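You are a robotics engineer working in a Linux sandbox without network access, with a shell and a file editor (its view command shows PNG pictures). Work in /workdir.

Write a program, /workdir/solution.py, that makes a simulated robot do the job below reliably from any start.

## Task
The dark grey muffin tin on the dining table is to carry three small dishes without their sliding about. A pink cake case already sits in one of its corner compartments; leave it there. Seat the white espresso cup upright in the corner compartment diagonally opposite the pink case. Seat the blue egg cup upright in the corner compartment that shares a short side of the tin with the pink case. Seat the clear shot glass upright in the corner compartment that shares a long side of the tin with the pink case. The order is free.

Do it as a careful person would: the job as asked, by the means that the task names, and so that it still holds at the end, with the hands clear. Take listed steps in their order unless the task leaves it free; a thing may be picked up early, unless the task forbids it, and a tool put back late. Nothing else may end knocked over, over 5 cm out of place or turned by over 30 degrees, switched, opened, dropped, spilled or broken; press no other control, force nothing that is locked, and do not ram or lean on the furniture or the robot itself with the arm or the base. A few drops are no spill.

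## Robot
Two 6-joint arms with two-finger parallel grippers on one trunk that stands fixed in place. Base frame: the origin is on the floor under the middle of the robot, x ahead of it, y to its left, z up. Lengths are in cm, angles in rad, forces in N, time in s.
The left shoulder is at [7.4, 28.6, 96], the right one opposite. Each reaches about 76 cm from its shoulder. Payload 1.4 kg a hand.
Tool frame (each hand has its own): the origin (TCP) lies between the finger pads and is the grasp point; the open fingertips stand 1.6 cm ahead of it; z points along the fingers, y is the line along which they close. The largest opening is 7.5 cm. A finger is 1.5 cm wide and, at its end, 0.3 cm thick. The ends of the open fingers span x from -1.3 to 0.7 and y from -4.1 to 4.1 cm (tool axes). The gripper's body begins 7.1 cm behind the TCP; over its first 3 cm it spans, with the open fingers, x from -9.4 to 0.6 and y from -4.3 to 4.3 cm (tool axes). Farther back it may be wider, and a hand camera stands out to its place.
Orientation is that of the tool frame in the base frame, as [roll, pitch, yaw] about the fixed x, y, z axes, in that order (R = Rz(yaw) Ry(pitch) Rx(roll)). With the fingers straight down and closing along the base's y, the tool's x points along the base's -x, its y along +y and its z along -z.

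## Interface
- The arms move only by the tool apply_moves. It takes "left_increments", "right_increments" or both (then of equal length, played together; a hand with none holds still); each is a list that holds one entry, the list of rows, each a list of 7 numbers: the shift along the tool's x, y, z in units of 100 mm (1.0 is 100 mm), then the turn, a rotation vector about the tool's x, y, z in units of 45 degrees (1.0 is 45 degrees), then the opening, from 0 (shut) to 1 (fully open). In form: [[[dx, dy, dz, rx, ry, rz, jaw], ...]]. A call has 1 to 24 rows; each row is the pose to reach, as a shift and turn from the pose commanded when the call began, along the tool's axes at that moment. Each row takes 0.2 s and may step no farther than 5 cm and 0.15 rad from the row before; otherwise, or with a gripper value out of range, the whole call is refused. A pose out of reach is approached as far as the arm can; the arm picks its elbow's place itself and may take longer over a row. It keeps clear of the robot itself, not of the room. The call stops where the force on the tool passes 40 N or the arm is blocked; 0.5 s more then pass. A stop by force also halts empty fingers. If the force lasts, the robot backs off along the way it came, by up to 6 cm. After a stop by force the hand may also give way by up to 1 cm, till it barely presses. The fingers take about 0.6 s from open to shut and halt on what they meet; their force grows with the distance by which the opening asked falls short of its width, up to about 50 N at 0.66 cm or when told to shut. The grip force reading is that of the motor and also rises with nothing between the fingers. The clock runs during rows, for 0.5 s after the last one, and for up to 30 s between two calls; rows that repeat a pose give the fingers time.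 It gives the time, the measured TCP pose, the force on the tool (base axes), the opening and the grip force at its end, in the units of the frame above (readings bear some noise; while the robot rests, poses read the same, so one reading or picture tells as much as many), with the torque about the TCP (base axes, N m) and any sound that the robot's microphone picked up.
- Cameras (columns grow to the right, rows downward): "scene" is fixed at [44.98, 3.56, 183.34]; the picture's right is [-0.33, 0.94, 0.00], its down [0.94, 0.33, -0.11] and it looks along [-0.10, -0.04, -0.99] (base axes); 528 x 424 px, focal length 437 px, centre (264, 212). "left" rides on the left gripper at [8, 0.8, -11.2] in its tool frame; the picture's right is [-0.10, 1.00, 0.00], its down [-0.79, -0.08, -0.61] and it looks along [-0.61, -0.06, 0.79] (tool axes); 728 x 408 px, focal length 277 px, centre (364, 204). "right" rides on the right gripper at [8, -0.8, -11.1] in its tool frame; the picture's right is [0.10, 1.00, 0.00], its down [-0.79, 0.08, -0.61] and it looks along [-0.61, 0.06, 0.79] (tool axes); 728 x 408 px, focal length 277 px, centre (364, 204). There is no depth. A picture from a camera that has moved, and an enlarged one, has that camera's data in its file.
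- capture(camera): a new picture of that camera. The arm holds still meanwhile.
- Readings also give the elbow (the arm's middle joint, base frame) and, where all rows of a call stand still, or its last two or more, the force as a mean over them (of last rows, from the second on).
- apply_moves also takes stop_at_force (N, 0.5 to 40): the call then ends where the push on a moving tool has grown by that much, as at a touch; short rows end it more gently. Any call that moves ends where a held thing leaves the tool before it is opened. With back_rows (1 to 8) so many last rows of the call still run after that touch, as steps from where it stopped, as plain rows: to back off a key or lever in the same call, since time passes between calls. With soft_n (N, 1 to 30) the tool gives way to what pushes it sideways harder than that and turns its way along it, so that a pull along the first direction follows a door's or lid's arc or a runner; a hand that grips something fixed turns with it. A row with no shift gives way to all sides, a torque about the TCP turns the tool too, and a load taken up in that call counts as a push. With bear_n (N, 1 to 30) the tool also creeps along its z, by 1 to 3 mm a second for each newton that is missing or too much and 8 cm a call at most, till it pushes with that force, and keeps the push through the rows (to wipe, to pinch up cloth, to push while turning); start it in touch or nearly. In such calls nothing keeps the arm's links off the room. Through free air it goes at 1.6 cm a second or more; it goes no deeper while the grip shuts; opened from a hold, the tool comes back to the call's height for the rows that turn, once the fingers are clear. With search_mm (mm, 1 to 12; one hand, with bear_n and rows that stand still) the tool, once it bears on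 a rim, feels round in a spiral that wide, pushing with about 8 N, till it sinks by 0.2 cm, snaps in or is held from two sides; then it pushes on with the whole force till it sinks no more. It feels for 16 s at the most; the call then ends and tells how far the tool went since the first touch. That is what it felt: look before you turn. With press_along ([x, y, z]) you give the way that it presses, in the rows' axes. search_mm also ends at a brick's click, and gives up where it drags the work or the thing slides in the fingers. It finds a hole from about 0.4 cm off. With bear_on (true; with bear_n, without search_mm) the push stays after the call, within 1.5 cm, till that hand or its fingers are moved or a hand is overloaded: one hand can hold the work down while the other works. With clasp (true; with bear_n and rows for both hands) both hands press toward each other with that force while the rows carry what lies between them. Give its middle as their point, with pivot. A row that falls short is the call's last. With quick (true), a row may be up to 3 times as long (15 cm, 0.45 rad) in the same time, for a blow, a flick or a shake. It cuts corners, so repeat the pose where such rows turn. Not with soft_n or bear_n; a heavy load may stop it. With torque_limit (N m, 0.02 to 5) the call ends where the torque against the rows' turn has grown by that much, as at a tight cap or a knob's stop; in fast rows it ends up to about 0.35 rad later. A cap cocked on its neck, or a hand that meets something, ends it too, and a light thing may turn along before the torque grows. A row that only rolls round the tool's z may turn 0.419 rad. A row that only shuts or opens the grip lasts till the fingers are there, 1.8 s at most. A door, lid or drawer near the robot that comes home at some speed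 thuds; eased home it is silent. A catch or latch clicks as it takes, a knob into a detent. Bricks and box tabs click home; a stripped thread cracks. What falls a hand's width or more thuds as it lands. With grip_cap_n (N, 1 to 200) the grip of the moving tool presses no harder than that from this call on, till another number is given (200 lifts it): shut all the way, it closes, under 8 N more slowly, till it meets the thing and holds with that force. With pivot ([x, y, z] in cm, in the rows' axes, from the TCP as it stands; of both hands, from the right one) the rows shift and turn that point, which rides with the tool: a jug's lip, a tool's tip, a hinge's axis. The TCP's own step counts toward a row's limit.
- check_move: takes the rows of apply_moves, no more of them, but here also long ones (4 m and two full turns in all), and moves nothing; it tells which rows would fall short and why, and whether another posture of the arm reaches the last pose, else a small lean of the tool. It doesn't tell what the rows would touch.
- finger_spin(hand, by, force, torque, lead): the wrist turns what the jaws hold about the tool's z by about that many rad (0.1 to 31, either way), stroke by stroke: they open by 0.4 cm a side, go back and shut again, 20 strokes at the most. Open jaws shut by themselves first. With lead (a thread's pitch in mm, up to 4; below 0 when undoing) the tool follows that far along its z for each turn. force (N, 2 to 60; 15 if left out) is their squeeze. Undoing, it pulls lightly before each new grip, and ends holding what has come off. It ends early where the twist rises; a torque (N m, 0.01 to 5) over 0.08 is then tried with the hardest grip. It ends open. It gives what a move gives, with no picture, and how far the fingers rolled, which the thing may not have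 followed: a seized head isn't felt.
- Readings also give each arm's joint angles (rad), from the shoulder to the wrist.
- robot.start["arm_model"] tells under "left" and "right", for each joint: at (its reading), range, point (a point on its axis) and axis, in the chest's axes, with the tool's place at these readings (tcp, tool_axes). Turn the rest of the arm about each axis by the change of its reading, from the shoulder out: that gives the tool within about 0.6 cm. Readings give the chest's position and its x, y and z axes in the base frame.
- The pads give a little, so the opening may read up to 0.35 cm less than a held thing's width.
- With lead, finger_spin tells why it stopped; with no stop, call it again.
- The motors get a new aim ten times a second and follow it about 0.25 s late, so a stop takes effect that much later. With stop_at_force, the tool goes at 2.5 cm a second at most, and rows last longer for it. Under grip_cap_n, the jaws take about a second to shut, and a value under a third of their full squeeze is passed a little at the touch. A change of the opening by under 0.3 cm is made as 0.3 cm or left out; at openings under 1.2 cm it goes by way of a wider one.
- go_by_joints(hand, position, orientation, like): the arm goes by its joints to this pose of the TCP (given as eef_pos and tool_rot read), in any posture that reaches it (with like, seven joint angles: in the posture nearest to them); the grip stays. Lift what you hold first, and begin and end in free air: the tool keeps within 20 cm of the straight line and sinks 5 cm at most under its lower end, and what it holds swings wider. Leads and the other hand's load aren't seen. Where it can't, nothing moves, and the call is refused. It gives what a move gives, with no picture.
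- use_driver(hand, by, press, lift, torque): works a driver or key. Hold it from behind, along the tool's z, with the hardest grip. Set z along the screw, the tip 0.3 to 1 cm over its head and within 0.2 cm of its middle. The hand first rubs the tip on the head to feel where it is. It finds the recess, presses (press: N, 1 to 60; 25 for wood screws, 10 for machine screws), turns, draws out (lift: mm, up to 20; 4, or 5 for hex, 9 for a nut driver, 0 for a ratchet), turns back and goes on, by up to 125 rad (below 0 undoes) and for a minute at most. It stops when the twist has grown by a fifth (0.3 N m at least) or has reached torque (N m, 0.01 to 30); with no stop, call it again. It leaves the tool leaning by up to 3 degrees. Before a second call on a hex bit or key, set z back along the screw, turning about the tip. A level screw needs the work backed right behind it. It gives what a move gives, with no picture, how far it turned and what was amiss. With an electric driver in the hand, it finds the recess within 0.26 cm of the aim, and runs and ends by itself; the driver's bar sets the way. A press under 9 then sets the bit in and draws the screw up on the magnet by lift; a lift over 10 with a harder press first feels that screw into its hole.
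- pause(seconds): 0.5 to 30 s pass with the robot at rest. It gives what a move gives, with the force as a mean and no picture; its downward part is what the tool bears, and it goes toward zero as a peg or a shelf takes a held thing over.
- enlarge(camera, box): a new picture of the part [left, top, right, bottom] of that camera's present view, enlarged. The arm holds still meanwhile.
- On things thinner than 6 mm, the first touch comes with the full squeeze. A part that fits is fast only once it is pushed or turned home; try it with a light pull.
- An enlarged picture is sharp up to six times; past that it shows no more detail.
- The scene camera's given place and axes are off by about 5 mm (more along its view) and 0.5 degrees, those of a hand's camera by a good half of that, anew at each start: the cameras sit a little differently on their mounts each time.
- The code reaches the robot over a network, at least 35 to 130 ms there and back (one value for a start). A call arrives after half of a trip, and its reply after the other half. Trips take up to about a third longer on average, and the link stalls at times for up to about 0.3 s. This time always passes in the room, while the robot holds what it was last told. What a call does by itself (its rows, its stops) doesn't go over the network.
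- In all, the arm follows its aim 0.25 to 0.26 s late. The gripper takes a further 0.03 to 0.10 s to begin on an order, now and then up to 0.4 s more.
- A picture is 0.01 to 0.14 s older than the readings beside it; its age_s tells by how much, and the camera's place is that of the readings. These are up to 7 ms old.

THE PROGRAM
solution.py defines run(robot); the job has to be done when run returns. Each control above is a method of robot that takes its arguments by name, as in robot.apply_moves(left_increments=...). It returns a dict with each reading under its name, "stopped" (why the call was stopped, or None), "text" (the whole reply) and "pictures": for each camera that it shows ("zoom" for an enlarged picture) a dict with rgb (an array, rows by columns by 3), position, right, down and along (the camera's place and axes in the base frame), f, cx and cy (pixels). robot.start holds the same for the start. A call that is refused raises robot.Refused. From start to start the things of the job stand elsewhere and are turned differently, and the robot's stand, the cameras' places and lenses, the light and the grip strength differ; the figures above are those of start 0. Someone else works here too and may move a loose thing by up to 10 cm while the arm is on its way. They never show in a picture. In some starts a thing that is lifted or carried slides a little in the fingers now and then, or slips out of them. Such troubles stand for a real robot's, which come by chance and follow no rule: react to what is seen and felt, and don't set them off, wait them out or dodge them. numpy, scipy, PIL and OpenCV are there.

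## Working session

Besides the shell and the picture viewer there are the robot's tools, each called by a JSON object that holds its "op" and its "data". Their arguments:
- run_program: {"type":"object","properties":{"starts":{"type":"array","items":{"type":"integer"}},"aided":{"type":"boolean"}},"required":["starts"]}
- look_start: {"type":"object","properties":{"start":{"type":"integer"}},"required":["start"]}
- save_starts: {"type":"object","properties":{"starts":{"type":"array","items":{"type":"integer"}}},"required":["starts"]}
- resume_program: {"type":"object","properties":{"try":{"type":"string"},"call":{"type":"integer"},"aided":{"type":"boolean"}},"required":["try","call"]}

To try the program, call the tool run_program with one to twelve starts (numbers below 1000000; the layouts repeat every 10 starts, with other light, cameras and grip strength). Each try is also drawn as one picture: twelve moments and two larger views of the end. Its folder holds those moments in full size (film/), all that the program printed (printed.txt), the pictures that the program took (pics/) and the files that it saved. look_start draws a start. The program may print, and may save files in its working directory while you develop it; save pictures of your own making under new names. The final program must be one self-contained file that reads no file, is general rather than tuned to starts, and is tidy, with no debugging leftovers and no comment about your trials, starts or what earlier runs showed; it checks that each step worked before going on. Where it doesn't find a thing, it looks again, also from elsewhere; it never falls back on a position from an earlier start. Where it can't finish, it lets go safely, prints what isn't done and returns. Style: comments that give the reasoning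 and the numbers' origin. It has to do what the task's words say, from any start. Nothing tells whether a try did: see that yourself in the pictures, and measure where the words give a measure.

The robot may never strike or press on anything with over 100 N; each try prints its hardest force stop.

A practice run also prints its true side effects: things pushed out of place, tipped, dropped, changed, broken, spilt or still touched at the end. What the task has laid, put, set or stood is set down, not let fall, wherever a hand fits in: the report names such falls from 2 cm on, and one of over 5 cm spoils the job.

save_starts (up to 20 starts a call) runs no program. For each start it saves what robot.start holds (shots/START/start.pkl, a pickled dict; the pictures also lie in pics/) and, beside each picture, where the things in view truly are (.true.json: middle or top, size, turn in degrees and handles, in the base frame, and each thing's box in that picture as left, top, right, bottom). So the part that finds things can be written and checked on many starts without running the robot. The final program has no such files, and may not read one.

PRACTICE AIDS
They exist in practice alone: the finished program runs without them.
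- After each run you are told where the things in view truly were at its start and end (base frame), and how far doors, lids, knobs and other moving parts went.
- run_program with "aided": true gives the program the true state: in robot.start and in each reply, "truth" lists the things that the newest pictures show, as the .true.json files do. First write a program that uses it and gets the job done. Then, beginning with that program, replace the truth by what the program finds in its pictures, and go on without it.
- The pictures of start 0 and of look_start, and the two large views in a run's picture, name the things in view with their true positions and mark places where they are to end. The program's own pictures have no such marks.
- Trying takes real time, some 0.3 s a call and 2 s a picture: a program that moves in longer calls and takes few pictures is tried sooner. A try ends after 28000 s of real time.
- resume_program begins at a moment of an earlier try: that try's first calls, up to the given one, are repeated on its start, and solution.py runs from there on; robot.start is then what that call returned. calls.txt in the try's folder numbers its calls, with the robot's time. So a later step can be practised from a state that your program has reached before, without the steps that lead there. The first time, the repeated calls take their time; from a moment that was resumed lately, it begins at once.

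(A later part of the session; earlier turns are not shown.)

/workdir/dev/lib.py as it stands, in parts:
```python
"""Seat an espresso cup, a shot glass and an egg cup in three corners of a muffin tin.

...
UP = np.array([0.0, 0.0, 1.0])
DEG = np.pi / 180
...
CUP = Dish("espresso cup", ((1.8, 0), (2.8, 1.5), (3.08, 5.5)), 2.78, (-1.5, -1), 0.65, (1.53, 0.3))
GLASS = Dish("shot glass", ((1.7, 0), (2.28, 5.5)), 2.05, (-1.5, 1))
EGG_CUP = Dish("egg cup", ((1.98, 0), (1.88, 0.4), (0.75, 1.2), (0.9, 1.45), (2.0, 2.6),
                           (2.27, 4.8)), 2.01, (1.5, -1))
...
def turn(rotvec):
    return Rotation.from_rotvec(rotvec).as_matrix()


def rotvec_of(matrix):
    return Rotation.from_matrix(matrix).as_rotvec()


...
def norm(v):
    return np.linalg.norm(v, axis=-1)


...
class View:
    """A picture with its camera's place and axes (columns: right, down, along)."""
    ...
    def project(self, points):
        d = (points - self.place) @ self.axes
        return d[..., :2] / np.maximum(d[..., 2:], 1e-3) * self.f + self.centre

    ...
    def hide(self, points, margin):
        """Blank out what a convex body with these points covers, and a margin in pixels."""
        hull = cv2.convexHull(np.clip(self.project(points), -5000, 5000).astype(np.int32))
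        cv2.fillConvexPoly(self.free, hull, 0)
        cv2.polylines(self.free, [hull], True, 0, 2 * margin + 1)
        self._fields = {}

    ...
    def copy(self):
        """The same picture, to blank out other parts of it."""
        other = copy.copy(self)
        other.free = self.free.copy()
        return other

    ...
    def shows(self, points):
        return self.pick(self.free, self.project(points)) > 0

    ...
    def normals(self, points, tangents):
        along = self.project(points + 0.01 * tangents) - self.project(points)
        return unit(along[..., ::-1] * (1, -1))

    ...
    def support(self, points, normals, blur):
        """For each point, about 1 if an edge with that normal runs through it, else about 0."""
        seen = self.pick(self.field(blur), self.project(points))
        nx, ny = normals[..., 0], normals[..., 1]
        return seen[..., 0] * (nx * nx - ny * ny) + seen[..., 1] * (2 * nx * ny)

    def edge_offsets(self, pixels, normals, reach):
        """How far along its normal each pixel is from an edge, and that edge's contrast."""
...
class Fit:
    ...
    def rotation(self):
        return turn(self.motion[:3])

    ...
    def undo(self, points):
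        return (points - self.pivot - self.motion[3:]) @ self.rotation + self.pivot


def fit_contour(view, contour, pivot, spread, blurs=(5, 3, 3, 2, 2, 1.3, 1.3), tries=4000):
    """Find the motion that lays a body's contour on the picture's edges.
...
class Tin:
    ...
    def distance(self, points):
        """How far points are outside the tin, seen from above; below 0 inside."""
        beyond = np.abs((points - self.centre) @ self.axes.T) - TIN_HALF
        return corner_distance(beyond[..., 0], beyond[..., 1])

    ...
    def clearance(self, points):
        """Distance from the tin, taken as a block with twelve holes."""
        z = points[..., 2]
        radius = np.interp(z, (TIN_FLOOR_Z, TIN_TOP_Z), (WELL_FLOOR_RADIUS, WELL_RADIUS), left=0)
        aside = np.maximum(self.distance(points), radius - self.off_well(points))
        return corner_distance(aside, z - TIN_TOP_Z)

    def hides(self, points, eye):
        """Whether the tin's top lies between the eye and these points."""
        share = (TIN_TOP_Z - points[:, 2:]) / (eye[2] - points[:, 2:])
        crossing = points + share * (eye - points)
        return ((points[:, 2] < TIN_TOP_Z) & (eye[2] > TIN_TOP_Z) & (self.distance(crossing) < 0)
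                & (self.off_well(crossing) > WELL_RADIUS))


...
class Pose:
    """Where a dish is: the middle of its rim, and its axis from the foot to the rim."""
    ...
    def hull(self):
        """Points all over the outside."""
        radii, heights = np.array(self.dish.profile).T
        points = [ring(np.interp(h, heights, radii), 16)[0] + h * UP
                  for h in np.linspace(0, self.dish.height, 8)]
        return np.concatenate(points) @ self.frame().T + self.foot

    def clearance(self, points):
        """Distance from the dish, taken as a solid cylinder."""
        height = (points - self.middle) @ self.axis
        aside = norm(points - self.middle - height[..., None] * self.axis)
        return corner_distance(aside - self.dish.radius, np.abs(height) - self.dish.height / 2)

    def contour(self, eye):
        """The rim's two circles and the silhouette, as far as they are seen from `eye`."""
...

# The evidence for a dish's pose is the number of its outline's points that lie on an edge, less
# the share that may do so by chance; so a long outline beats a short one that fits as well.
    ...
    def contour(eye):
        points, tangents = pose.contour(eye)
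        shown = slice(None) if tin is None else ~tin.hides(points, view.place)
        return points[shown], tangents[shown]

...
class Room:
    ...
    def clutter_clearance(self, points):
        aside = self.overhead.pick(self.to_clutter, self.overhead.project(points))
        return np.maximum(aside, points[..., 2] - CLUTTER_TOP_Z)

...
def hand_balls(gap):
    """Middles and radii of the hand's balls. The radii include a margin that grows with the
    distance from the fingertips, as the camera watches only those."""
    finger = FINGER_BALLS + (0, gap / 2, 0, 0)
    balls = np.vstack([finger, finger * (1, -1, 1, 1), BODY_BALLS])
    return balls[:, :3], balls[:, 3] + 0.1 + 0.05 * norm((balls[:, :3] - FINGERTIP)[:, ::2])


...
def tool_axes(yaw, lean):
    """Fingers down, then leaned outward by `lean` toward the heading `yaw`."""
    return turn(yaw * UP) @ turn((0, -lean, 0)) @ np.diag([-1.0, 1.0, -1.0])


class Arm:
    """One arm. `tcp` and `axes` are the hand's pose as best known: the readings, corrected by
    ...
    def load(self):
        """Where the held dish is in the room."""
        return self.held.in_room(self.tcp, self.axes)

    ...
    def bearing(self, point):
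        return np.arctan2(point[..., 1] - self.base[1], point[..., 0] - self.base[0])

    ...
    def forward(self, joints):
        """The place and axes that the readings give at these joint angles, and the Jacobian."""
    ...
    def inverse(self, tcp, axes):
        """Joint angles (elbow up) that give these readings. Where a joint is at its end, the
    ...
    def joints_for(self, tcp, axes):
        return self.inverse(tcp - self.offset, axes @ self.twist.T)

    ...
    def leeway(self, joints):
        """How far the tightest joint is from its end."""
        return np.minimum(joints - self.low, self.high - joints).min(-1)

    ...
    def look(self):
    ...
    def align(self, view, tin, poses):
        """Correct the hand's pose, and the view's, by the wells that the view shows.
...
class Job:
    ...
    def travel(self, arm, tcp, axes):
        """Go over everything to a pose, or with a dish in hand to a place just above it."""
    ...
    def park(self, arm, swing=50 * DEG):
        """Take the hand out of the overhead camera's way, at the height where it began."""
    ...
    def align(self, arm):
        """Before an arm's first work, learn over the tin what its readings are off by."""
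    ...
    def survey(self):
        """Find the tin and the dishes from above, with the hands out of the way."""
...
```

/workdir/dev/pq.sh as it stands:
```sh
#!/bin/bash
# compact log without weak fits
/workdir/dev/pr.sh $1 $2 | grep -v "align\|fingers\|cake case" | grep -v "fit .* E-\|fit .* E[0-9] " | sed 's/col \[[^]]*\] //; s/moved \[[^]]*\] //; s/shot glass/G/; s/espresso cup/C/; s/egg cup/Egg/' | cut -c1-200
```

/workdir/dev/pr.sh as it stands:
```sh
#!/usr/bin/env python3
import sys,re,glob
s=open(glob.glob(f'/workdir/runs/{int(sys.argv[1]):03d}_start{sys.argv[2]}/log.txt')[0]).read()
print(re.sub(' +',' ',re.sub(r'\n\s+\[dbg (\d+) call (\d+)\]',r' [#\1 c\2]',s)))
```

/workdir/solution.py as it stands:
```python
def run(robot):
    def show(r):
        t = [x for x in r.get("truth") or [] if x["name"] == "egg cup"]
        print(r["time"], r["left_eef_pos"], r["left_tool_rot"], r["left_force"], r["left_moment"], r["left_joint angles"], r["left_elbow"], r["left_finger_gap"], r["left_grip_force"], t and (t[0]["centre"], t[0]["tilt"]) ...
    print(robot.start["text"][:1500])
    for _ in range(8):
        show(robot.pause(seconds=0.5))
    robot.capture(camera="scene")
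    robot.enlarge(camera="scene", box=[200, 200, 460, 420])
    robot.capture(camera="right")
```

```bash
cd /workdir; dev/pr.sh 17 41 | grep -v "fit .* E-\|fit .* E[0-9] \|fingers" | sed 's/col \[[^]]*\] //; s/moved \[[^]]*\] //; s/shot glass/G/; s/espresso cup/C/; s/egg cup/Egg/' | cut -c1-150 | sed -n '/ADVANCE G/,/TROUBLE/p' | sed -n '17,62p'; echo; dev/pq.sh 17 45 | sed -n '/ADVANCE C/,/SURVEY/p' | sed -n '14,50p'
```

```text
 grip error [0.13 0.15 0.15]
 TRUTH G [38.1, -30.0, 78.8] tilt 0 c53
 gap 4.49
 PLAN stage 0 cost 0.0 goal [ 35.9 -16.9 79.2] tilt 0 right grip [-0.1 0. -0.2] pitch -0 z [-0. -0. -1.] y [-0.26 0.97 0. ] gap 6.1
 TRUTH G [38.1, -29.8, 82.1] tilt 2 c54
 move right [ 38.2 -29.8 86.1] miss [ 0.01 -0. -0.1 ] gap 4.51
 align right 0.88 n191 rot [-0. 0.1 -0. ] shift [-0.08 -0.03 0.11] [#35 c55]
 fit G E32 0.71 n89 at [0. 0.08 3.28] tilt 178 hd -62 [#36 c56]
 held [ 0.05 -0.01 0.53] [ 0.02 -0.03 -1. ]
 PLAN stage 0 cost 0.0 goal [ 35.9 -16.9 79.2] tilt 0 right grip [ 0.1 -0. 0.5] pitch -1 z [ 0. -0.04 -1. ] y [-0.5 0.87 -0.03] gap 6.1
 TRUTH G [38.1, -29.8, 83.1] tilt 2 c57
 move right [ 38.3 -29.8 86.9] miss [ 0.06 0.01 -0.03] gap 4.51
 TRUTH G [36.0, -17.7, 83.1] tilt 1 c58
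 move right [ 36. -16.8 86.9] miss [ 0.06 -0.08 -0.09] gap 4.51
 align right 0.90 n70 rot [ 0.1 -0.1 0.2] shift [-0.17 0.68 -0.23] [#37 c59]
 fit G E37 0.77 n88 at [-0.12 0.1 3.7 ] tilt 178 hd -81 [#38 c60]
 fit G E28 0.67 n89 at [-0.34 0.08 4. ] tilt 178 hd -142 [#39 c60]
 held [ 0.05 -0.01 0.53] [ 0.02 -0.03 -1. ]
 TRUTH G [35.7, -17.0, 82.1] tilt 1 c61
 move right [ 36. -16.8 86.1] miss [-0.04 0.05 -0.1 ] gap 4.51
 align right 0.90 n60 rot [ 0.1 -0. -0. ] shift [0.03 0.11 0.02] [#40 c62]
 fit G E36 0.76 n86 at [-0.12 0.1 3.7 ] tilt 178 hd -81 [#41 c63]
 fit G E26 0.65 n87 at [-0.34 0.08 4. ] tilt 178 hd -142 [#42 c63]
 held [ 0.05 -0.01 0.53] [ 0.02 -0.03 -1. ]
 TRUTH G [35.9, -16.9, 79.7] tilt 0 c64
 move right [ 36. -16.8 83.5] miss [0.11 0. 0.03] gap 4.51
 align right 0.89 n53 rot [0.1 0.2 0. ] shift [ 0.02 -0.07 -0.02] [#43 c65]
 fit G E38 0.78 n89 at [-0.12 0.1 3.69] tilt 178 hd -83 [#44 c66]
 fit G E30 0.69 n90 at [-0.43 0.04 4.04] tilt 179 hd -136 [#45 c66]
 held [ 0.05 -0.01 0.53] [ 0.02 -0.03 -1. ]
 TRUTH G [35.8, -16.9, 79.2] tilt 0 c67
 TRUTH cake case [35.7, 7.0, 78.2] tilt 0 c67
 move right [ 36. -16.8 82.2] miss [ 0.03 -0.08 0.78] gap 4.51
 align right 0.90 n53 rot [-0. 0.2 -0.2] shift [ 0.11 -0.12 -0.05] [#46 c68]
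 fit G E36 0.77 n87 at [-0.15 0.1 3.69] tilt 178 hd -65 [#47 c69]
 fit G E30 0.69 n90 at [-0.36 0.08 3.97] tilt 178 hd -131 [#48 c69]
 held [ 0.05 -0.01 0.53] [ 0.02 -0.03 -1. ]
 down [-0.05 -0. 0.6 ]
 TRUTH G [35.8, -16.9, 82.0] tilt 1 c70
 move right [ 36. -16.8 86.1] miss [ 0.01 -0.06 -0.09] gap 4.51
 TRUTH G [35.8, -16.9, 82.0] tilt 0 c71
 align right 0.91 n60 rot [ 0.1 -0.1 0. ] shift [-0.07 -0.05 0.09] [#49 c71]
 fit G E35 0.75 n86 at [-0.16 0.1 3.69] tilt 178 hd -62 [#50 c72]
 fit G E27 0.66 n85 at [-0.41 0.07 4.04] tilt 178 hd -126 [#51 c72]
 held [ 0.05 -0.01 0.53] [ 0.02 -0.03 -1. ]
 TRUTH G [35.7, -17.0, 79.7] tilt 0 c73

 grip error [-0.01 -0. 0.07]
 TRUTH C [39.0, -22.9, 78.8] tilt 0 c22
 gap 5.83
 PLAN stage 0 cost 0.2 goal [ 51.6 -12.4 79.9] tilt 0 right grip [-0.1 0. -0.2] pitch 15 z [ 0.25 0.07 -0.97] y [-0.26 0.97 0. ] gap 7.7
 TRUTH C [38.8, -23.0, 83.7] tilt 1 c23
 move right [ 38.4 -23.5 86.2] miss [-0.16 0.01 -0.06] gap 5.83
 fit C E43 0.79 n97 at [0.46 0.02 2.32] tilt 165 hd 180 [#14 c25]
 held [-0.26 0.02 -0.33] [-0.26 0. -0.96]
 PLAN stage 0 cost 0.2 goal [ 51.6 -12.4 79.9] tilt 0 right grip [-0.3 0. -0.3] pitch 15 z [ 0.25 0.07 -0.96] y [-0.26 0.97 0. ] gap 7.7
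 TRUTH C [51.9, -12.0, 83.6] tilt 1 c26
 move right [ 51.5 -12.5 86. ] miss [-0.14 -0.09 0.06] gap 5.83
 TRUTH C [51.9, -12.1, 83.6] tilt 1 c28
 fit C E48 0.89 n88 at [0.47 0.01 2.31] tilt 165 hd 180 [#16 c28]
 held [-0.26 0.02 -0.34] [-0.26 0. -0.96]
 TRUTH C [52.3, -11.9, 82.8] tilt 3 c29
 move right [ 51.5 -12.5 85.2] miss [-0.04 -0.11 -0.26] gap 5.8
 fit C E46 0.87 n88 at [0.26 0.01 2.11] tilt 168 hd 180 [#18 c31]
 held [-0.32 0.01 -0.58] [-0.21 0. -0.98]
 TRUTH C [51.9, -12.0, 80.9] tilt 3 c32
 move right [ 51.2 -12.5 83. ] miss [-0.18 0.01 -0.11] gap 5.8
 TRUTH C [52.0, -12.0, 80.9] tilt 3 c34
 fit C E53 0.92 n92 at [0.27 0.01 2.1 ] tilt 168 hd 180 [#20 c34]
 held [-0.31 0.01 -0.59] [-0.21 0. -0.98]
 TRUTH C [52.2, -12.1, 80.0] tilt 4 c35
 move right [ 51.2 -12.5 81.8] miss [ 0.06 -0.05 0.25] gap 5.8
 fit C E55 0.93 n94 at [0.27 0.01 2.1 ] tilt 168 hd 180 [#22 c37]
 held [-0.32 0.01 -0.58] [-0.21 0. -0.98]
 down [ 0.08 -0.01 0.12]
 TRUTH C [52.3, -12.1, 79.9] tilt 4 c38
 move right [ 49.7 -12.9 87.7] miss [0.16 0.09 0.1 ] gap 7.5
 fit C E73 0.84 n150 at [ 51.62 -12.43 79.84] tilt 4 hd -163 [#24 c43]
 move right [ 50. -13. 93.3] miss [ 0.06 0.02 -0.03] gap 7.5
 move right [ 23.4 -50.7 98. ] miss [ 0.27 -0.23 0.23] gap 7.5
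SURVEY tin [43.22 -0.5 79.35] [-0.011 1. 0. ]
```

```bash
cd /workdir; cat > dev/calib_run.py <<'E'


def run(robot):
    import json
    robot = Spy(robot)
    job = Job(robot)
    job.survey()
    room, tin = job.room, job.room.tin
    rng = np.random.default_rng(1)
    for arm in job.arms:
        job.align(arm)
        done = 0
        while done < 22:
            side = np.sign(arm.base[1])
            point = tin.centre + (rng.uniform(-12, 14), side * rng.uniform(-2, 30), rng.uniform(7, 12))
            yaw = arm.bearing(point) + rng.uniform(-1.3, 1.3)
            axes = tool_axes(yaw, rng.uniform(-10, 60) * DEG) @ turn(rng.uniform(-1.2, 1.2) * UP)
            joints = arm.joints_for(point, axes)
            m, r = hand_balls(7.5)
            balls = point + m @ axes.T
            if not arm.leeway(joints) > 0.15 or joints[2] < 0.9 or (room.clearance(balls, None) - r).min() < 3 or (room.clutter_clearance(balls) - r).min() < 2:
                continue
            try:
                job.travel(arm, point, axes)
                view = arm.look()
            except Trouble as e:
                print("trouble", e); done += 1
                continue
            done += 1
            keep = arm.offset, arm.twist
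            clear = view.copy()
            for pose in room.poses.values():
                clear.hide(pose.hull(), 4)
            rims = tin.rims([index for index in WELLS if index != CASE.well])
            if clear.shows(rims[0]).sum() < 60:
                continue
            fit = fit_contour(clear, lambda _eye: rims, arm.tcp, np.repeat([2.5 * DEG, 1.5], 3), (8, 8, 5, 5, 3, 3, 2, 2, 1.3), 8000)
            tcp, ax = fit.undo(arm.tcp), fit.rotation.T @ arm.axes
            with open("calib.jsonl", "a") as f:
                print(json.dumps(dict(side=arm.side, score=fit.score, count=fit.count, q=arm.inverse(*arm.reading).tolist(),
                                      read=[x.tolist() for x in arm.reading], true=[tcp.tolist(), ax.tolist()], motion=fit.motion.tolist(),
                                      shift=arm.camera_shift.tolist(), tin=[tin.centre.tolist(), tin.axes.tolist()], truth=Spy.truth["muffin tin"])), file=f)
        job.park(arm)
E
cat dev/parts/*.py dev/calib_run.py > solution.py; python3 -m py_compile solution.py
```

```text
(no output)
```

{"op": "run_program", "data": {"starts": [17,49,41,45], "aided": true}}

```text
start 17: the program ran to its end; ended at 251 s after 111 calls; force stops 0; side effects: none; picture: runs/019_start17/film.png
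truly, at the start (base frame, cm): espresso cup middle [52.1, -28.9, 78.8], turned 97.0 degrees; muffin tin top [62.3, -17.0, 76.5], turned -90.0 degrees; egg cup middle [54.4, 29.4, 78.4], turned -28.0 degrees; muffin tin top [62.3, 7.0, 76.5], turned -90.0 degrees; shot glass middle [44.5, -34.0, 78.8], turned 80.0 degrees; muffin tin top [45.7, -17.0, 76.4], turned -90.0 degrees; cake case middle [45.7, 7.0, 78.1], turned -90.0 degrees; muffin tin middle [54.0, -5.0, 77.7], turned -90.0 degrees
truly, at the end (base frame, cm): espresso cup middle [54.7, -35.9, 78.8], turned 96.0 degrees; muffin tin top [62.3, -17.0, 76.5], turned -90.0 degrees; egg cup middle [54.4, 29.4, 78.4], turned -28.0 degrees; muffin tin top [62.3, 7.0, 76.5], turned -90.0 degrees; shot glass middle [44.5, -34.0, 78.8], turned 80.0 degrees; muffin tin top [45.7, -17.0, 76.4], turned -90.0 degrees

start 49: the program ran to its end; ended at 265 s after 114 calls; force stops 0; side effects: none; picture: runs/019_start49/film.png
truly, at the start (base frame, cm): espresso cup middle [48.8, -26.9, 78.8], turned 90.0 degrees; muffin tin top [57.3, -17.0, 76.5], turned -90.0 degrees; egg cup middle [42.7, 30.1, 78.4], turned -47.0 degrees; muffin tin top [57.3, 7.0, 76.5], turned -90.0 degrees; shot glass middle [41.2, -29.7, 78.8], turned -95.0 degrees; muffin tin top [40.7, -17.0, 76.4], turned -90.0 degrees; cake case middle [40.7, 7.0, 78.1], turned -90.0 degrees; muffin tin middle [49.0, -5.0, 77.7], turned -90.0 degrees
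truly, at the end (base frame, cm): espresso cup middle [48.8, -26.9, 78.8], turned 90.0 degrees; muffin tin top [57.3, -17.0, 76.5], turned -90.0 degrees; egg cup middle [42.7, 30.1, 78.4], turned -47.0 degrees; muffin tin top [57.3, 7.0, 76.5], turned -90.0 degrees; shot glass middle [41.2, -29.7, 78.8], turned -95.0 degrees; muffin tin top [40.7, -17.0, 76.4], turned -90.0 degrees

start 41: the program ran to its end; ended at 247 s after 110 calls; force stops 0; side effects: none; picture: runs/019_start41/film.png
truly, at the start (base frame, cm): espresso cup middle [46.0, -29.0, 78.8], turned -90.0 degrees; muffin tin top [52.3, -17.0, 76.5], turned -90.0 degrees; egg cup middle [44.1, 19.1, 78.4], turned 95.0 degrees; muffin tin top [52.3, 7.0, 76.5], turned -90.0 degrees; shot glass middle [38.1, -30.1, 78.8], turned -90.0 degrees; muffin tin top [35.7, -17.0, 76.4], turned -90.0 degrees; cake case middle [35.7, 7.0, 78.1], turned -90.0 degrees; muffin tin middle [44.0, -5.0, 77.7], turned -90.0 degrees
truly, at the end (base frame, cm): espresso cup middle [46.0, -29.0, 78.8], turned -90.0 degrees; muffin tin top [52.3, -17.0, 76.5], turned -90.0 degrees; egg cup middle [44.1, 19.1, 78.4], turned 95.0 degrees; muffin tin top [52.3, 7.0, 76.5], turned -90.0 degrees; shot glass middle [38.1, -30.1, 78.8], turned -90.0 degrees; muffin tin top [35.7, -17.0, 76.4], turned -90.0 degrees

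start 45: the program ran to its end; ended at 238 s after 106 calls; force stops 0; side effects: none; picture: runs/019_start45/film.png
truly, at the start (base frame, cm): espresso cup middle [39.0, -23.0, 78.8], turned 85.0 degrees; muffin tin top [52.3, -12.0, 76.5], turned -90.0 degrees; egg cup middle [45.1, 36.9, 78.4], turned -1.0 degrees; muffin tin top [52.3, 12.0, 76.5], turned -90.0 degrees; shot glass middle [34.2, -30.4, 78.8], turned -87.0 degrees; muffin tin top [35.7, -12.0, 76.4], turned -90.0 degrees; cake case middle [35.7, 12.0, 78.1], turned -90.0 degrees; muffin tin middle [44.0, 0.0, 77.7], turned -90.0 degrees
truly, at the end (base frame, cm): espresso cup middle [39.0, -23.0, 78.8], turned 85.0 degrees; muffin tin top [52.3, -12.0, 76.5], turned -90.0 degrees; egg cup middle [45.1, 36.9, 78.4], turned -1.0 degrees; muffin tin top [52.3, 12.0, 76.5], turned -90.0 degrees; shot glass middle [34.2, -30.4, 78.8], turned -87.0 degrees; muffin tin top [35.7, -12.0, 76.4], turned -90.0 degrees; cake case middle [35.7, 12.0, 78.1], turned -90.0 degrees
```

```bash
cd /workdir; cat > dev/t9.py <<'E'
import sys,json,glob,pickle; sys.path.insert(0,'/workdir/dev')
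from lib import *
import lib
np.set_printoptions(precision=2,suppress=True,linewidth=200)
class R:
    start=pickle.load(open('/workdir/shots/0/start.pkl','rb'))
arms={s:Arm(R,s) for s in ('left','right')}
def gravity(arm,q):
    # torque of a unit weight near the wrist and one at the elbow
    tcp,axes,J=arm.forward(q)
    p=tcp+axes@np.array([-2,0,-10.])
    Jp=J[:3]+np.cross(J[3:].T,p-tcp).T
    return -Jp[2]
def design(arm,q,model):
    tcp,axes,J=arm.forward(q)
    cols=[];pri=[]
    if 'j' in model: cols.append(J); pri+= [2*DEG]*6
    if 'r' in model:
        M=np.zeros((6,4)); M[:3,:3]=np.eye(3); M[:3,3]=np.cross(UP,tcp-(49,0,0)); M[5,3]=1; cols.append(M); pri+=[1.2,1.2,.5,.5*DEG]
    if 'c' in model:
        M=np.zeros((6,3)); M[3:]=axes; M[:3]=np.cross(axes.T,-axes@np.array([8,0,-11.])).T; cols.append(M); pri+=[.4*DEG]*3
    if 't' in model:
        M=np.zeros((6,3)); M[3:]=axes; cols.append(M); pri+=[3*DEG]*3
    if 'p' in model:
        M=np.zeros((6,3)); M[:3]=axes; cols.append(M); pri+=[.4]*3
    if 'g' in model: cols.append(J*gravity(arm,q)); pri+=[1*DEG/30]*6
    if 's' in model: cols.append(J*(q-np.array([0,.5,1.5,.7,1.57,0]))); pri+=[.02]*6
    return np.hstack(cols),np.array(pri)
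W=1/np.array([.15]*3+[.3*DEG]*3)
for d in sorted(glob.glob('/workdir/runs/019_*')):
    rows=[json.loads(l) for l in open(d+'/calib.jsonl')]
    for side,arm in arms.items():
        rs=[r for r in rows if r['side']==side and r['score']>.7]
        print(d[-7:],side,len(rs),'of',sum(r['side']==side for r in rows), 'room',np.array(rs[0]['tin'][0][:2])-rs[0]['truth']['centre'][:2])
        Y=np.array([np.append(np.array(r['true'][0])-r['read'][0],rotvec_of(np.array(r['true'][1])@np.array(r['read'][1]).T)) for r in rs])
        for model in ('rt','j','jr','jrc','jrcp','jrcg','jrcs'):
            A=[design(arm,np.array(r['q']),model) for r in rs]; pri=A[0][1]; A=np.array([a for a,_ in A])
            Aw=(A*W[:,None]).reshape(-1,len(pri)); x=np.linalg.solve(Aw.T@Aw+np.diag(pri**-2.),Aw.T@(Y*W).ravel())
            e=Y-A@x
            print(f'   {model:5s} rms cm {np.sqrt((e[:,:3]**2).mean(0))} deg {np.sqrt((e[:,3:]**2).mean(0))/DEG} max {norm(e[:,:3]).max():.2f} {norm(e[:,3:]).max()/DEG:.1f}', (x[:6]/DEG, x[6:9]) if model=='jrc' else '')
E
python3 dev/t9.py
```

```text
start17 left 18 of 20 room [-0.17 -2.14]
   rt    rms cm [0.14 0.15 0.13] deg [0.43 0.41 0.31] max 0.45 1.1 
   j     rms cm [0.48 0.34 0.13] deg [0.48 0.58 0.37] max 1.17 1.7 
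   jr    rms cm [0.11 0.13 0.09] deg [0.15 0.24 0.19] max 0.32 0.7 
   jrc   rms cm [0.11 0.12 0.09] deg [0.15 0.19 0.19] max 0.34 0.6 (array([ 0.24,  0.14,  0.65,  0.1 , -0.45, -2.07]), array([ 0.36, -1.88,  0.44]))
   jrcp  rms cm [0.08 0.09 0.08] deg [0.15 0.19 0.19] max 0.29 0.6 
   jrcg  rms cm [0.1  0.12 0.07] deg [0.11 0.12 0.18] max 0.30 0.5 
   jrcs  rms cm [0.09 0.1  0.08] deg [0.11 0.11 0.16] max 0.30 0.4 
start17 right 14 of 17 room [-0.17 -2.14]
   rt    rms cm [0.32 0.41 0.4 ] deg [2.69 3.51 0.91] max 0.96 5.7 
   j     rms cm [0.43 0.65 0.16] deg [0.81 1.05 0.74] max 1.52 2.7 
   jr    rms cm [0.12 0.13 0.05] deg [0.16 0.2  0.15] max 0.41 0.5 
   jrc   rms cm [0.11 0.14 0.04] deg [0.13 0.12 0.13] max 0.40 0.4 (array([-0.56,  0.01,  1.07,  4.27, -1.3 , -2.27]), array([ 1.82, -1.95,  0.16]))
   jrcp  rms cm [0.12 0.11 0.05] deg [0.12 0.13 0.13] max 0.31 0.3 
   jrcg  rms cm [0.11 0.14 0.05] deg [0.13 0.1  0.13] max 0.39 0.3 
   jrcs  rms cm [0.07 0.12 0.05] deg [0.09 0.07 0.15] max 0.23 0.3 
start41 left 18 of 19 room [0.24 0.11]
   rt    rms cm [0.16 0.43 0.39] deg [1.36 0.98 0.62] max 0.82 3.2 
   j     rms cm [0.28 0.46 0.16] deg [0.35 0.45 0.34] max 0.90 1.0 
   jr    rms cm [0.11 0.12 0.11] deg [0.17 0.19 0.21] max 0.31 0.5 
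   jrc   rms cm [0.11 0.12 0.11] deg [0.16 0.17 0.22] max 0.35 0.5 (array([-0.51,  0.23,  1.06,  1.56, -1.98,  2.26]), array([1.44, 0.48, 0.34]))
   jrcp  rms cm [0.09 0.1  0.09] deg [0.16 0.17 0.22] max 0.24 0.5 
   jrcg  rms cm [0.1  0.11 0.1 ] deg [0.15 0.11 0.21] max 0.32 0.4 
   jrcs  rms cm [0.09 0.09 0.1 ] deg [0.13 0.12 0.19] max 0.37 0.4 
start41 right 20 of 20 room [0.24 0.11]
   rt    rms cm [0.27 0.37 0.23] deg [1.92 1.62 0.57] max 0.94 3.7 
   j     rms cm [0.26 0.45 0.2 ] deg [0.2  0.24 0.18] max 1.10 0.7 
   jr    rms cm [0.07 0.11 0.07] deg [0.21 0.19 0.18] max 0.31 0.6 
   jrc   rms cm [0.07 0.11 0.07] deg [0.18 0.13 0.17] max 0.30 0.7 (array([0.17, 0.17, 0.74, 1.91, 1.47, 1.55]), array([1.38, 0.25, 0.36]))
   jrcp  rms cm [0.08 0.1  0.06] deg [0.18 0.13 0.17] max 0.30 0.7 
   jrcg  rms cm [0.06 0.1  0.05] deg [0.16 0.12 0.17] max 0.27 0.6 
   jrcs  rms cm [0.05 0.08 0.05] deg [0.16 0.11 0.13] max 0.23 0.6 
start45 left 18 of 18 room [-0.77 -0.5 ]
   rt    rms cm [0.19 0.39 0.37] deg [1.26 1.15 0.43] max 0.75 3.1 
   j     rms cm [0.29 0.31 0.12] deg [0.39 0.28 0.3 ] max 0.81 1.0 
   jr    rms cm [0.11 0.14 0.09] deg [0.13 0.15 0.2 ] max 0.31 0.5 
   jrc   rms cm [0.11 0.13 0.09] deg [0.11 0.14 0.19] max 0.31 0.4 (array([-0.22, -0.02,  1.08,  1.96,  1.  , -1.82]), array([ 0.27, -1.02,  0.32]))
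   jrcp  rms cm [0.08 0.1  0.07] deg [0.11 0.14 0.19] max 0.24 0.4 
   jrcg  rms cm [0.08 0.13 0.06] deg [0.11 0.07 0.18] max 0.30 0.3 
   jrcs  rms cm [0.09 0.11 0.08] deg [0.09 0.09 0.17] max 0.33 0.3 
start45 right 19 of 19 room [-0.77 -0.5 ]
   rt    rms cm [0.06 0.09 0.08] deg [0.17 0.2  0.15] max 0.26 0.7 
   j     rms cm [0.22 0.19 0.23] deg [0.21 0.27 0.2 ] max 0.82 0.8 
   jr    rms cm [0.05 0.09 0.07] deg [0.16 0.17 0.14] max 0.20 0.7 
   jrc   rms cm [0.05 0.09 0.07] deg [0.16 0.17 0.14] max 0.20 0.7 (array([ 0.42,  0.16,  0.62, -0.91,  0.06,  0.54]), array([-0.5 , -0.79,  0.43]))
   jrcp  rms cm [0.06 0.08 0.07] deg [0.16 0.17 0.14] max 0.19 0.7 
   jrcg  rms cm [0.05 0.07 0.05] deg [0.1  0.14 0.15] max 0.17 0.5 
   jrcs  rms cm [0.04 0.06 0.03] deg [0.08 0.11 0.1 ] max 0.15 0.4 
start49 left 17 of 19 room [ 0.69 -0.45]
   rt    rms cm [0.32 0.63 0.65] deg [2.85 2.4  0.8 ] max 1.24 6.8 
   j     rms cm [0.54 0.8  0.57] deg [0.41 0.53 0.41] max 1.69 1.9 
   jr    rms cm [0.14 0.21 0.16] deg [0.27 0.2  0.31] max 0.71 1.3 
   jrc   rms cm [0.15 0.2  0.16] deg [0.23 0.19 0.27] max 0.67 1.2 (array([-0.14,  0.57,  0.39,  5.67,  0.65,  0.14]), array([ 3.01, -0.51,  0.3 ]))
   jrcp  rms cm [0.13 0.16 0.16] deg [0.23 0.18 0.27] max 0.67 1.2 
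   jrcg  rms cm [0.12 0.19 0.16] deg [0.23 0.11 0.26] max 0.72 1.1 
   jrcs  rms cm [0.11 0.18 0.16] deg [0.2  0.12 0.26] max 0.74 1.1 
start49 right 19 of 20 room [ 0.69 -0.45]
   rt    rms cm [0.19 0.21 0.18] deg [0.71 0.36 0.2 ] max 0.56 2.4 
   j     rms cm [0.21 0.27 0.12] deg [0.51 0.36 0.25] max 0.84 2.0 
   jr    rms cm [0.07 0.13 0.07] deg [0.5  0.12 0.16] max 0.33 2.0 
   jrc   rms cm [0.06 0.13 0.08] deg [0.48 0.11 0.16] max 0.34 1.9 (array([-0.52, -0.34,  0.69, -0.03, -0.81,  3.79]), array([ 0.93, -0.62,  0.2 ]))
   jrcp  rms cm [0.06 0.12 0.08] deg [0.48 0.12 0.17] max 0.31 1.9 
   jrcg  rms cm [0.06 0.13 0.07] deg [0.47 0.11 0.16] max 0.35 1.9 
   jrcs  rms cm [0.06 0.12 0.07] deg [0.47 0.12 0.15] max 0.38 1.9 
```

```bash
cd /workdir; cat > dev/t10.py <<'E'
import sys,json,glob,pickle; sys.path.insert(0,'/workdir/dev')
from lib import *
np.set_printoptions(precision=2,suppress=True,linewidth=200)
class R:
    start=pickle.load(open('/workdir/shots/0/start.pkl','rb'))
arms={s:Arm(R,s) for s in ('left','right')}
print(arms['left'].low, arms['left'].high, arms['left'].base, arms['left'].joint_points)
data=[]
for d in sorted(glob.glob('/workdir/runs/019_*')):
    rows=[json.loads(l) for l in open(d+'/calib.jsonl')]
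    for side,arm in arms.items():
        data.append((arm,[r for r in rows if r['side']==side and r['score']>.7]))
def sim(prior,Q,Rm):
    E=[];Z=[]
    for arm,rs in data:
        x=np.zeros(9);P=np.diag(prior**2);es=[];zs=[]
        for r in rs[:12]:
            q=arm.inverse(*map(np.array,r['read']))
            tcp,ax,J=arm.forward(q+x[:6]); tcp=tcp+x[6:]
            H=np.hstack([J,np.eye(6,3)])
            y=np.append(r['true'][0]-tcp,rotvec_of(np.array(r['true'][1])@ax.T))
            P=P+np.diag(Q**2); S=H@P@H.T
            K=P@H.T@np.linalg.inv(S+np.diag(Rm**2)*150/r['count']); x=x+K@y; P=P-K@H@P
            es.append((norm(y[:3]),norm(y[3:])/DEG)); zs.append(np.sqrt(np.diag(S))/np.repeat([1,DEG],3))
        E.append(es);Z.append(zs)
    return np.array(E),np.array(Z)
for prior in ([.5,.5,1,3,2,2,1.5,1.5,.5],[1,1,1,3,3,3,1.5,1.5,1.5]):
  for Q in ((.0,.0),(.03,.05),(.05,.1)):
    E,Z=sim(np.array(prior)*np.array([DEG]*6+[1]*3),np.array([Q[0]*DEG]*6+[Q[1]]*3),np.repeat([.1,.2*DEG],3))
    print(prior,Q); print('  cm ',np.sqrt((E[...,0]**2).mean(0)),E[:,1:,0].max().round(2)); print('  deg',np.sqrt((E[...,1]**2).mean(0)),E[:,1:,1].max().round(2))
print(Z.mean(0))
rows=[json.loads(l) for l in open('/workdir/runs/017_start17/joints.jsonl')]
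for r in rows[-3:]: print(r[0],np.array(r[3]),np.array(r[4]),np.array(r[5]),np.array(r[6]))
E
python3 dev/t10.py; tail -4 runs/017_start17/calls.txt
```

```text
[-2.55 -1.51  0.45 -1.51  0.06 -2.03] [2.99 2.03 3.02 1.51 3.08 2.03] [ 6.   30.   91.92] [[  6.    30.    91.92]
 [  7.4   28.58  96.01]
 [ 13.54  22.35 120.92]
 [ 31.27   4.4  121.22]
 [ 33.99   1.65 113.78]
 [ 31.2    4.5  110.29]]
[0.5, 0.5, 1, 3, 2, 2, 1.5, 1.5, 0.5] (0.0, 0.0)
  cm  [1.37 0.29 0.26 0.15 0.2  0.23 0.25 0.28 0.21 0.24 0.2  0.18] 0.45
  deg [4.24 0.5  0.44 0.4  0.41 0.38 0.48 0.84 0.31 0.33 0.28 0.42] 2.21
[0.5, 0.5, 1, 3, 2, 2, 1.5, 1.5, 0.5] (0.03, 0.05)
  cm  [1.37 0.29 0.27 0.14 0.2  0.24 0.28 0.28 0.24 0.27 0.22 0.19] 0.45
  deg [4.24 0.5  0.44 0.4  0.4  0.36 0.5  0.84 0.32 0.34 0.28 0.43] 2.21
[0.5, 0.5, 1, 3, 2, 2, 1.5, 1.5, 0.5] (0.05, 0.1)
  cm  [1.37 0.29 0.28 0.16 0.2  0.26 0.31 0.3  0.27 0.29 0.25 0.2 ] 0.5
  deg [4.24 0.5  0.44 0.4  0.39 0.35 0.51 0.85 0.34 0.34 0.28 0.44] 2.21
[1, 1, 1, 3, 3, 3, 1.5, 1.5, 1.5] (0.0, 0.0)
  cm  [1.37 0.3  0.27 0.15 0.21 0.23 0.26 0.28 0.21 0.24 0.21 0.19] 0.45
  deg [4.24 0.58 0.44 0.4  0.42 0.38 0.48 0.84 0.31 0.33 0.28 0.42] 2.21
[1, 1, 1, 3, 3, 3, 1.5, 1.5, 1.5] (0.03, 0.05)
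  cm  [1.37 0.3  0.27 0.14 0.2  0.24 0.28 0.28 0.24 0.27 0.23 0.19] 0.46
  deg [4.24 0.58 0.44 0.4  0.41 0.37 0.5  0.84 0.32 0.34 0.28 0.43] 2.21
[1, 1, 1, 3, 3, 3, 1.5, 1.5, 1.5] (0.05, 0.1)
  cm  [1.37 0.3  0.29 0.16 0.21 0.26 0.31 0.31 0.27 0.29 0.26 0.2 ] 0.5
  deg [4.24 0.58 0.44 0.39 0.4  0.36 0.51 0.85 0.34 0.34 0.28 0.44] 2.2
[[2.02 1.88 1.69 3.04 3.32 3.12]
 [0.33 0.22 0.19 0.36 0.34 0.23]
 [0.15 0.14 0.14 0.16 0.17 0.15]
 [0.15 0.14 0.15 0.16 0.15 0.14]
 [0.14 0.14 0.14 0.16 0.15 0.13]
 [0.14 0.14 0.14 0.13 0.14 0.13]
 [0.15 0.14 0.16 0.13 0.14 0.12]
 [0.15 0.15 0.16 0.11 0.16 0.12]
 [0.14 0.14 0.15 0.11 0.15 0.13]
 [0.14 0.14 0.14 0.11 0.15 0.12]
 [0.14 0.15 0.14 0.15 0.13 0.12]
 [0.13 0.14 0.13 0.11 0.13 0.12]]
right [-0.26  0.72  1.01  1.33  1.6   0.03] [-0.85 -0.2   2.    1.01  1.46 -0.35] [-0.85 -0.21  2.    1.01  1.45 -0.36] [-0.84 -0.19  1.98  1.02  1.46 -0.35]
left [-0.92 -0.02  1.83  1.08  1.45 -0.43] [-0.08  0.53  1.5   0.93  1.57 -0.01] [-0.08  0.54  1.49  0.92  1.58 -0.  ] [-0.09  0.53  1.5   0.92  1.57 -0.01]
left [-0.09  0.53  1.5   0.92  1.57 -0.01] [ 0.32  0.85  1.38  1.07  2.06 -1.19] [ 0.31  0.86  1.37  1.07  2.07 -1.2 ] [ 0.31  0.84  1.37  1.08  2.06 -1.19]
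412 490.2 s apply_moves
413 492.2 s apply_moves
414 492.3 s capture
415 492.4 s enlarge
```

```bash
cd /workdir; cat > dev/fits.py <<'E'
import sys,json,glob,pickle,os; sys.path.insert(0,'/workdir/dev')
import lib
from lib import *
lib.log=lambda *a:None; lib.show=lambda *a:None; lib.dump_fit=lambda *a:None
np.set_printoptions(precision=2,suppress=True,linewidth=200)
DD={d.name:d for d in (CUP,GLASS,EGG_CUP)}
def records(run):
    for d in sorted(glob.glob(f'/workdir/runs/{run}')):
        with open(d+'/fits/fits.pkl','rb') as f:
            while True:
                try: r=pickle.load(f)
                except EOFError: break
                r['dir']=d
                r['pose']=Pose(DD[r['pose'][0]],*r['pose'][1:]); r['found']=Pose(DD[r['found'][0]],*r['found'][1:])
                r['tin']=r['tin'] and Tin(*r['tin'])
                r['kind']='held' if r['tin'] is None else 'over' if r['place'][2]>150 else 'hand'
                t=r['truth'].get(r['found'].dish.name); r['label']='true'
                if r['tin'] is not None:
                    off=r['tin'].centre-r['truth']['muffin tin']['centre']; 
                    e=norm((r['found'].middle-off-t['centre'])[:2]); dt=abs(r['found'].tilt/DEG-t['tilt'])
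                    r['label']='true' if e<1 and dt<12 else 'near' if e<4 else 'false'
                    r['where']=('tin' if r['tin'].distance(r['found'].middle)<0 else 'table')+('' if t['tilt']<15 or r['label']=='false' else '-lying')
                else: r['where']='lying' if t['tilt']>15 else ''
                yield r
_c={}
def view_of(r):
    k=(r['dir'],r['img'])
    if k not in _c:
        _c.clear(); _c[k]=cv2.imread(f"{r['dir']}/fits/{r['img']:03d}.png")[...,::-1].copy()
    v=View(dict(rgb=_c[k],position=r['place'],right=r['axes'][:,0],down=r['axes'][:,1],along=r['axes'][:,2],f=r['f'],cx=r['centre'][0]+.5,cy=r['centre'][1]+.5))
    v.free=cv2.imdecode(r['free'],0); return v
E
cat > dev/t11.py <<'E'
from fits import *
from collections import defaultdict
T=defaultdict(list)
for r in records('017_*'):
    if r['evidence']<8 and r['label']!='true': continue
    v=view_of(r); p,t=r['found'].contour(v.place)
    m=v.shows(p)
    if r['tin'] is not None: m&=~r['tin'].hides(p,v.place)
    p,t=p[m],t[m]
    if len(p)<12: continue
    n=v.normals(p,t); s=v.support(p,n,1.3); off,c=v.edge_offsets(v.project(p),n,2)
    T[r['kind'],r['found'].dish.name,r['where'],r['label']].append((r['evidence'],s.mean(),len(p),np.median(c)*100,np.percentile(c,75)*100))
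for k in sorted(T):
    a=np.array(T[k]); q=np.percentile(a,(0,10,50,100),axis=0)
    print(f'{str(k):55s} n{len(a):4d} E',q[:,0].round(),'s',q[:,1],'cnt',q[:,2].round(),'c50',q[:,3].round(1),'c75',q[:,4].round(1))
E
cd dev; time python3 t11.py
```

```text
('hand', 'egg cup', 'table', 'true')                    n  56 E [40. 52. 59. 72.] s [0.75 0.82 0.86 0.92] cnt [100. 108. 117. 128.] c50 [ 7.1 11.  13.5 19.1] c75 [14.8 17.8 21.7 28.6]
('hand', 'egg cup', 'table-lying', 'true')              n  21 E [-18.   4.  35.  41.] s [0.2  0.38 0.79 0.87] cnt [ 69.  76.  81. 117.] c50 [ 1.2  1.5  8.1 13.1] c75 [ 1.8  4.8 14.1 18.8]
('hand', 'egg cup', 'tin', 'true')                      n  12 E [37. 41. 45. 53.] s [0.66 0.8  0.85 0.89] cnt [ 85.  85.  92. 120.] c50 [ 9.1 12.7 15.7 22.4] c75 [16.9 20.5 23.3 31.4]
('hand', 'espresso cup', 'table', 'true')               n  53 E [48. 58. 68. 89.] s [0.73 0.76 0.81 0.9 ] cnt [123. 132. 144. 171.] c50 [ 5.9  7.2  8.9 12.4] c75 [11.9 13.9 16.2 25.9]
('hand', 'espresso cup', 'table-lying', 'true')         n   9 E [-3. -2. 57. 74.] s [0.29 0.32 0.8  0.83] cnt [ 70.  73. 121. 161.] c50 [ 0.9  0.9  9.4 16.7] c75 [ 1.9  3.  15.3 25.2]
('hand', 'espresso cup', 'tin', 'near')                 n   3 E [ 9.  9. 11. 12.] s [0.39 0.39 0.41 0.43] cnt [145. 146. 150. 158.] c50 [1.7 1.8 1.8 2. ] c75 [5.4 5.7 7.1 7.4]
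('hand', 'espresso cup', 'tin', 'true')                 n  20 E [47. 54. 70. 81.] s [0.74 0.8  0.85 0.89] cnt [108. 117. 142. 162.] c50 [ 9.5 10.8 14.4 24. ] c75 [24.2 28.2 32.9 41.3]
('hand', 'shot glass', 'table', 'true')                 n  53 E [32. 35. 44. 51.] s [0.67 0.7  0.76 0.83] cnt [ 92.  96. 106. 115.] c50 [ 8.3  9.9 12.9 16.9] c75 [13.4 15.  18.8 25.4]
('hand', 'shot glass', 'tin', 'near')                   n   2 E [12. 12. 13. 15.] s [0.51 0.52 0.53 0.54] cnt [56. 60. 75. 94.] c50 [6.6 6.9 7.8 9. ] c75 [14.2 14.4 15.  15.9]
('hand', 'shot glass', 'tin', 'true')                   n  13 E [16. 27. 37. 44.] s [0.57 0.6  0.77 0.83] cnt [ 85.  85.  92. 100.] c50 [ 7.7  7.8 10.8 13.5] c75 [13.1 13.8 17.6 21.9]
('held', 'egg cup', '', 'true')                         n  59 E [ 1. 18. 39. 49.] s [0.36 0.6  0.81 0.9 ] cnt [58. 72. 82. 95.] c50 [ 2.  12.3 18.5 26.3] c75 [ 5.2 22.8 28.4 40. ]
('held', 'egg cup', 'lying', 'true')                    n   4 E [28. 28. 29. 31.] s [0.8  0.81 0.83 0.84] cnt [57. 58. 62. 64.] c50 [10.6 10.8 13.8 16.7] c75 [26.  26.4 27.8 31.7]
('held', 'espresso cup', '', 'true')                    n  64 E [10. 32. 50. 63.] s [0.45 0.7  0.85 0.94] cnt [ 83.  88.  98. 122.] c50 [ 4.5  6.5 16.2 28.8] c75 [10.  13.1 32.7 47.1]
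('held', 'espresso cup', 'lying', 'true')               n   4 E [47. 48. 59. 72.] s [0.71 0.72 0.79 0.89] cnt [123. 124. 130. 131.] c50 [ 7.8  7.9  8.9 13. ] c75 [15.5 15.6 17.7 21.2]
('held', 'shot glass', '', 'true')                      n  86 E [18. 23. 31. 44.] s [0.58 0.65 0.74 0.89] cnt [66. 76. 82. 94.] c50 [ 6.5  8.8 11.4 23.6] c75 [13.4 17.  21.1 39.8]
('over', 'egg cup', 'table', 'near')                    n   2 E [34. 35. 36. 37.] s [0.78 0.79 0.79 0.8 ] cnt [81. 81. 82. 83.] c50 [14.3 14.3 14.3 14.3] c75 [18.7 18.7 18.7 18.7]
('over', 'egg cup', 'table', 'true')                    n  43 E [52. 61. 66. 75.] s [0.88 0.89 0.91 0.95] cnt [ 88. 109. 120. 127.] c50 [10.4 11.3 13.5 16.7] c75 [13.8 14.8 17.  23.4]
('over', 'egg cup', 'table-lying', 'near')              n   2 E [ 9.  9.  9. 10.] s [0.41 0.42 0.43 0.45] cnt [ 99. 102. 112. 126.] c50 [2.2 2.2 2.4 2.6] c75 [5.4 5.4 5.6 5.8]
('over', 'egg cup', 'table-lying', 'true')              n   9 E [-12.  -5.   8.  64.] s [0.27 0.31 0.44 0.88] cnt [ 80.  82. 107. 120.] c50 [1.3 1.4 3.3 9.9] c75 [ 3.3  3.9 11.1 17.5]
('over', 'egg cup', 'tin', 'true')                      n   7 E [48. 49. 52. 54.] s [0.85 0.85 0.87 0.94] cnt [ 87.  87.  99. 106.] c50 [27.4 30.  34.7 40.3] c75 [41.  42.3 46.6 52.7]
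('over', 'espresso cup', 'table', 'false')              n   2 E [8. 8. 8. 8.] s [0.46 0.46 0.46 0.47] cnt [79. 79. 80. 80.] c50 [5.6 5.8 6.2 6.8] c75 [17.2 17.3 17.8 18.4]
('over', 'espresso cup', 'table', 'near')               n   6 E [11. 13. 34. 39.] s [0.47 0.52 0.78 0.88] cnt [72. 72. 75. 93.] c50 [ 1.8  4.2  8.5 13.1] c75 [ 3.   5.7 15.  15.7]
('over', 'espresso cup', 'table', 'true')               n  36 E [ 85.  92. 100. 109.] s [0.84 0.87 0.92 0.94] cnt [171. 172. 178. 185.] c50 [ 8.9 10.  11.3 15.8] c75 [13.9 14.7 16.4 21.4]
('over', 'espresso cup', 'table-lying', 'true')         n   7 E [-2.  4. 33. 38.] s [0.34 0.41 0.81 0.87] cnt [ 73.  74.  74. 138.] c50 [ 1.4  3.3 23.9 25.1] c75 [ 4.8 13.3 26.8 29.2]
('over', 'espresso cup', 'tin', 'false')                n  68 E [ 8. 11. 16. 26.] s [0.39 0.42 0.45 0.52] cnt [124. 133. 160. 187.] c50 [2.2 2.5 2.9 3.4] c75 [3.2 3.9 4.4 5.3]
('over', 'espresso cup', 'tin', 'true')                 n  24 E [73. 74. 87. 98.] s [0.84 0.85 0.9  0.94] cnt [144. 145. 156. 171.] c50 [14.5 17.5 27.6 32. ] c75 [34.4 34.9 40.1 70.3]
('over', 'shot glass', 'table', 'false')                n   8 E [ 8.  9. 10. 12.] s [0.48 0.49 0.5  0.51] cnt [62. 66. 70. 74.] c50 [3.  3.2 4.9 7.5] c75 [ 5.   8.6 12.9 15.8]
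('over', 'shot glass', 'table', 'near')                 n  18 E [21. 21. 23. 26.] s [0.7  0.71 0.77 0.81] cnt [52. 53. 56. 58.] c50 [16.5 17.3 22.6 23.6] c75 [20.8 21.5 25.2 29.9]
('over', 'shot glass', 'table', 'true')                 n  62 E [25. 29. 33. 42.] s [0.59 0.63 0.67 0.72] cnt [ 96.  97. 106. 115.] c50 [10.7 14.8 18.1 21.3] c75 [18.  19.8 22.  27.3]
('over', 'shot glass', 'tin', 'false')                  n 246 E [ 8. 11. 28. 39.] s [0.45 0.53 0.64 0.78] cnt [ 28.  62.  96. 116.] c50 [2.  2.4 3.  6.8] c75 [ 2.7  4.   6.3 19.2]
('over', 'shot glass', 'tin', 'near')                   n   3 E [18. 21. 35. 39.] s [0.51 0.56 0.74 0.77] cnt [ 88.  88.  90. 113.] c50 [4.8 5.6 8.7 9.6] c75 [ 9.4 10.5 14.8 18.8]
('over', 'shot glass', 'tin', 'true')                   n  18 E [30. 31. 35. 41.] s [0.66 0.67 0.72 0.76] cnt [ 87.  88.  98. 114.] c50 [ 5.8  6.6  9.5 16.6] c75 [12.8 13.5 17.6 20.9]
real	0m30.591s
user	0m30.455s
sys	0m1.809s
```

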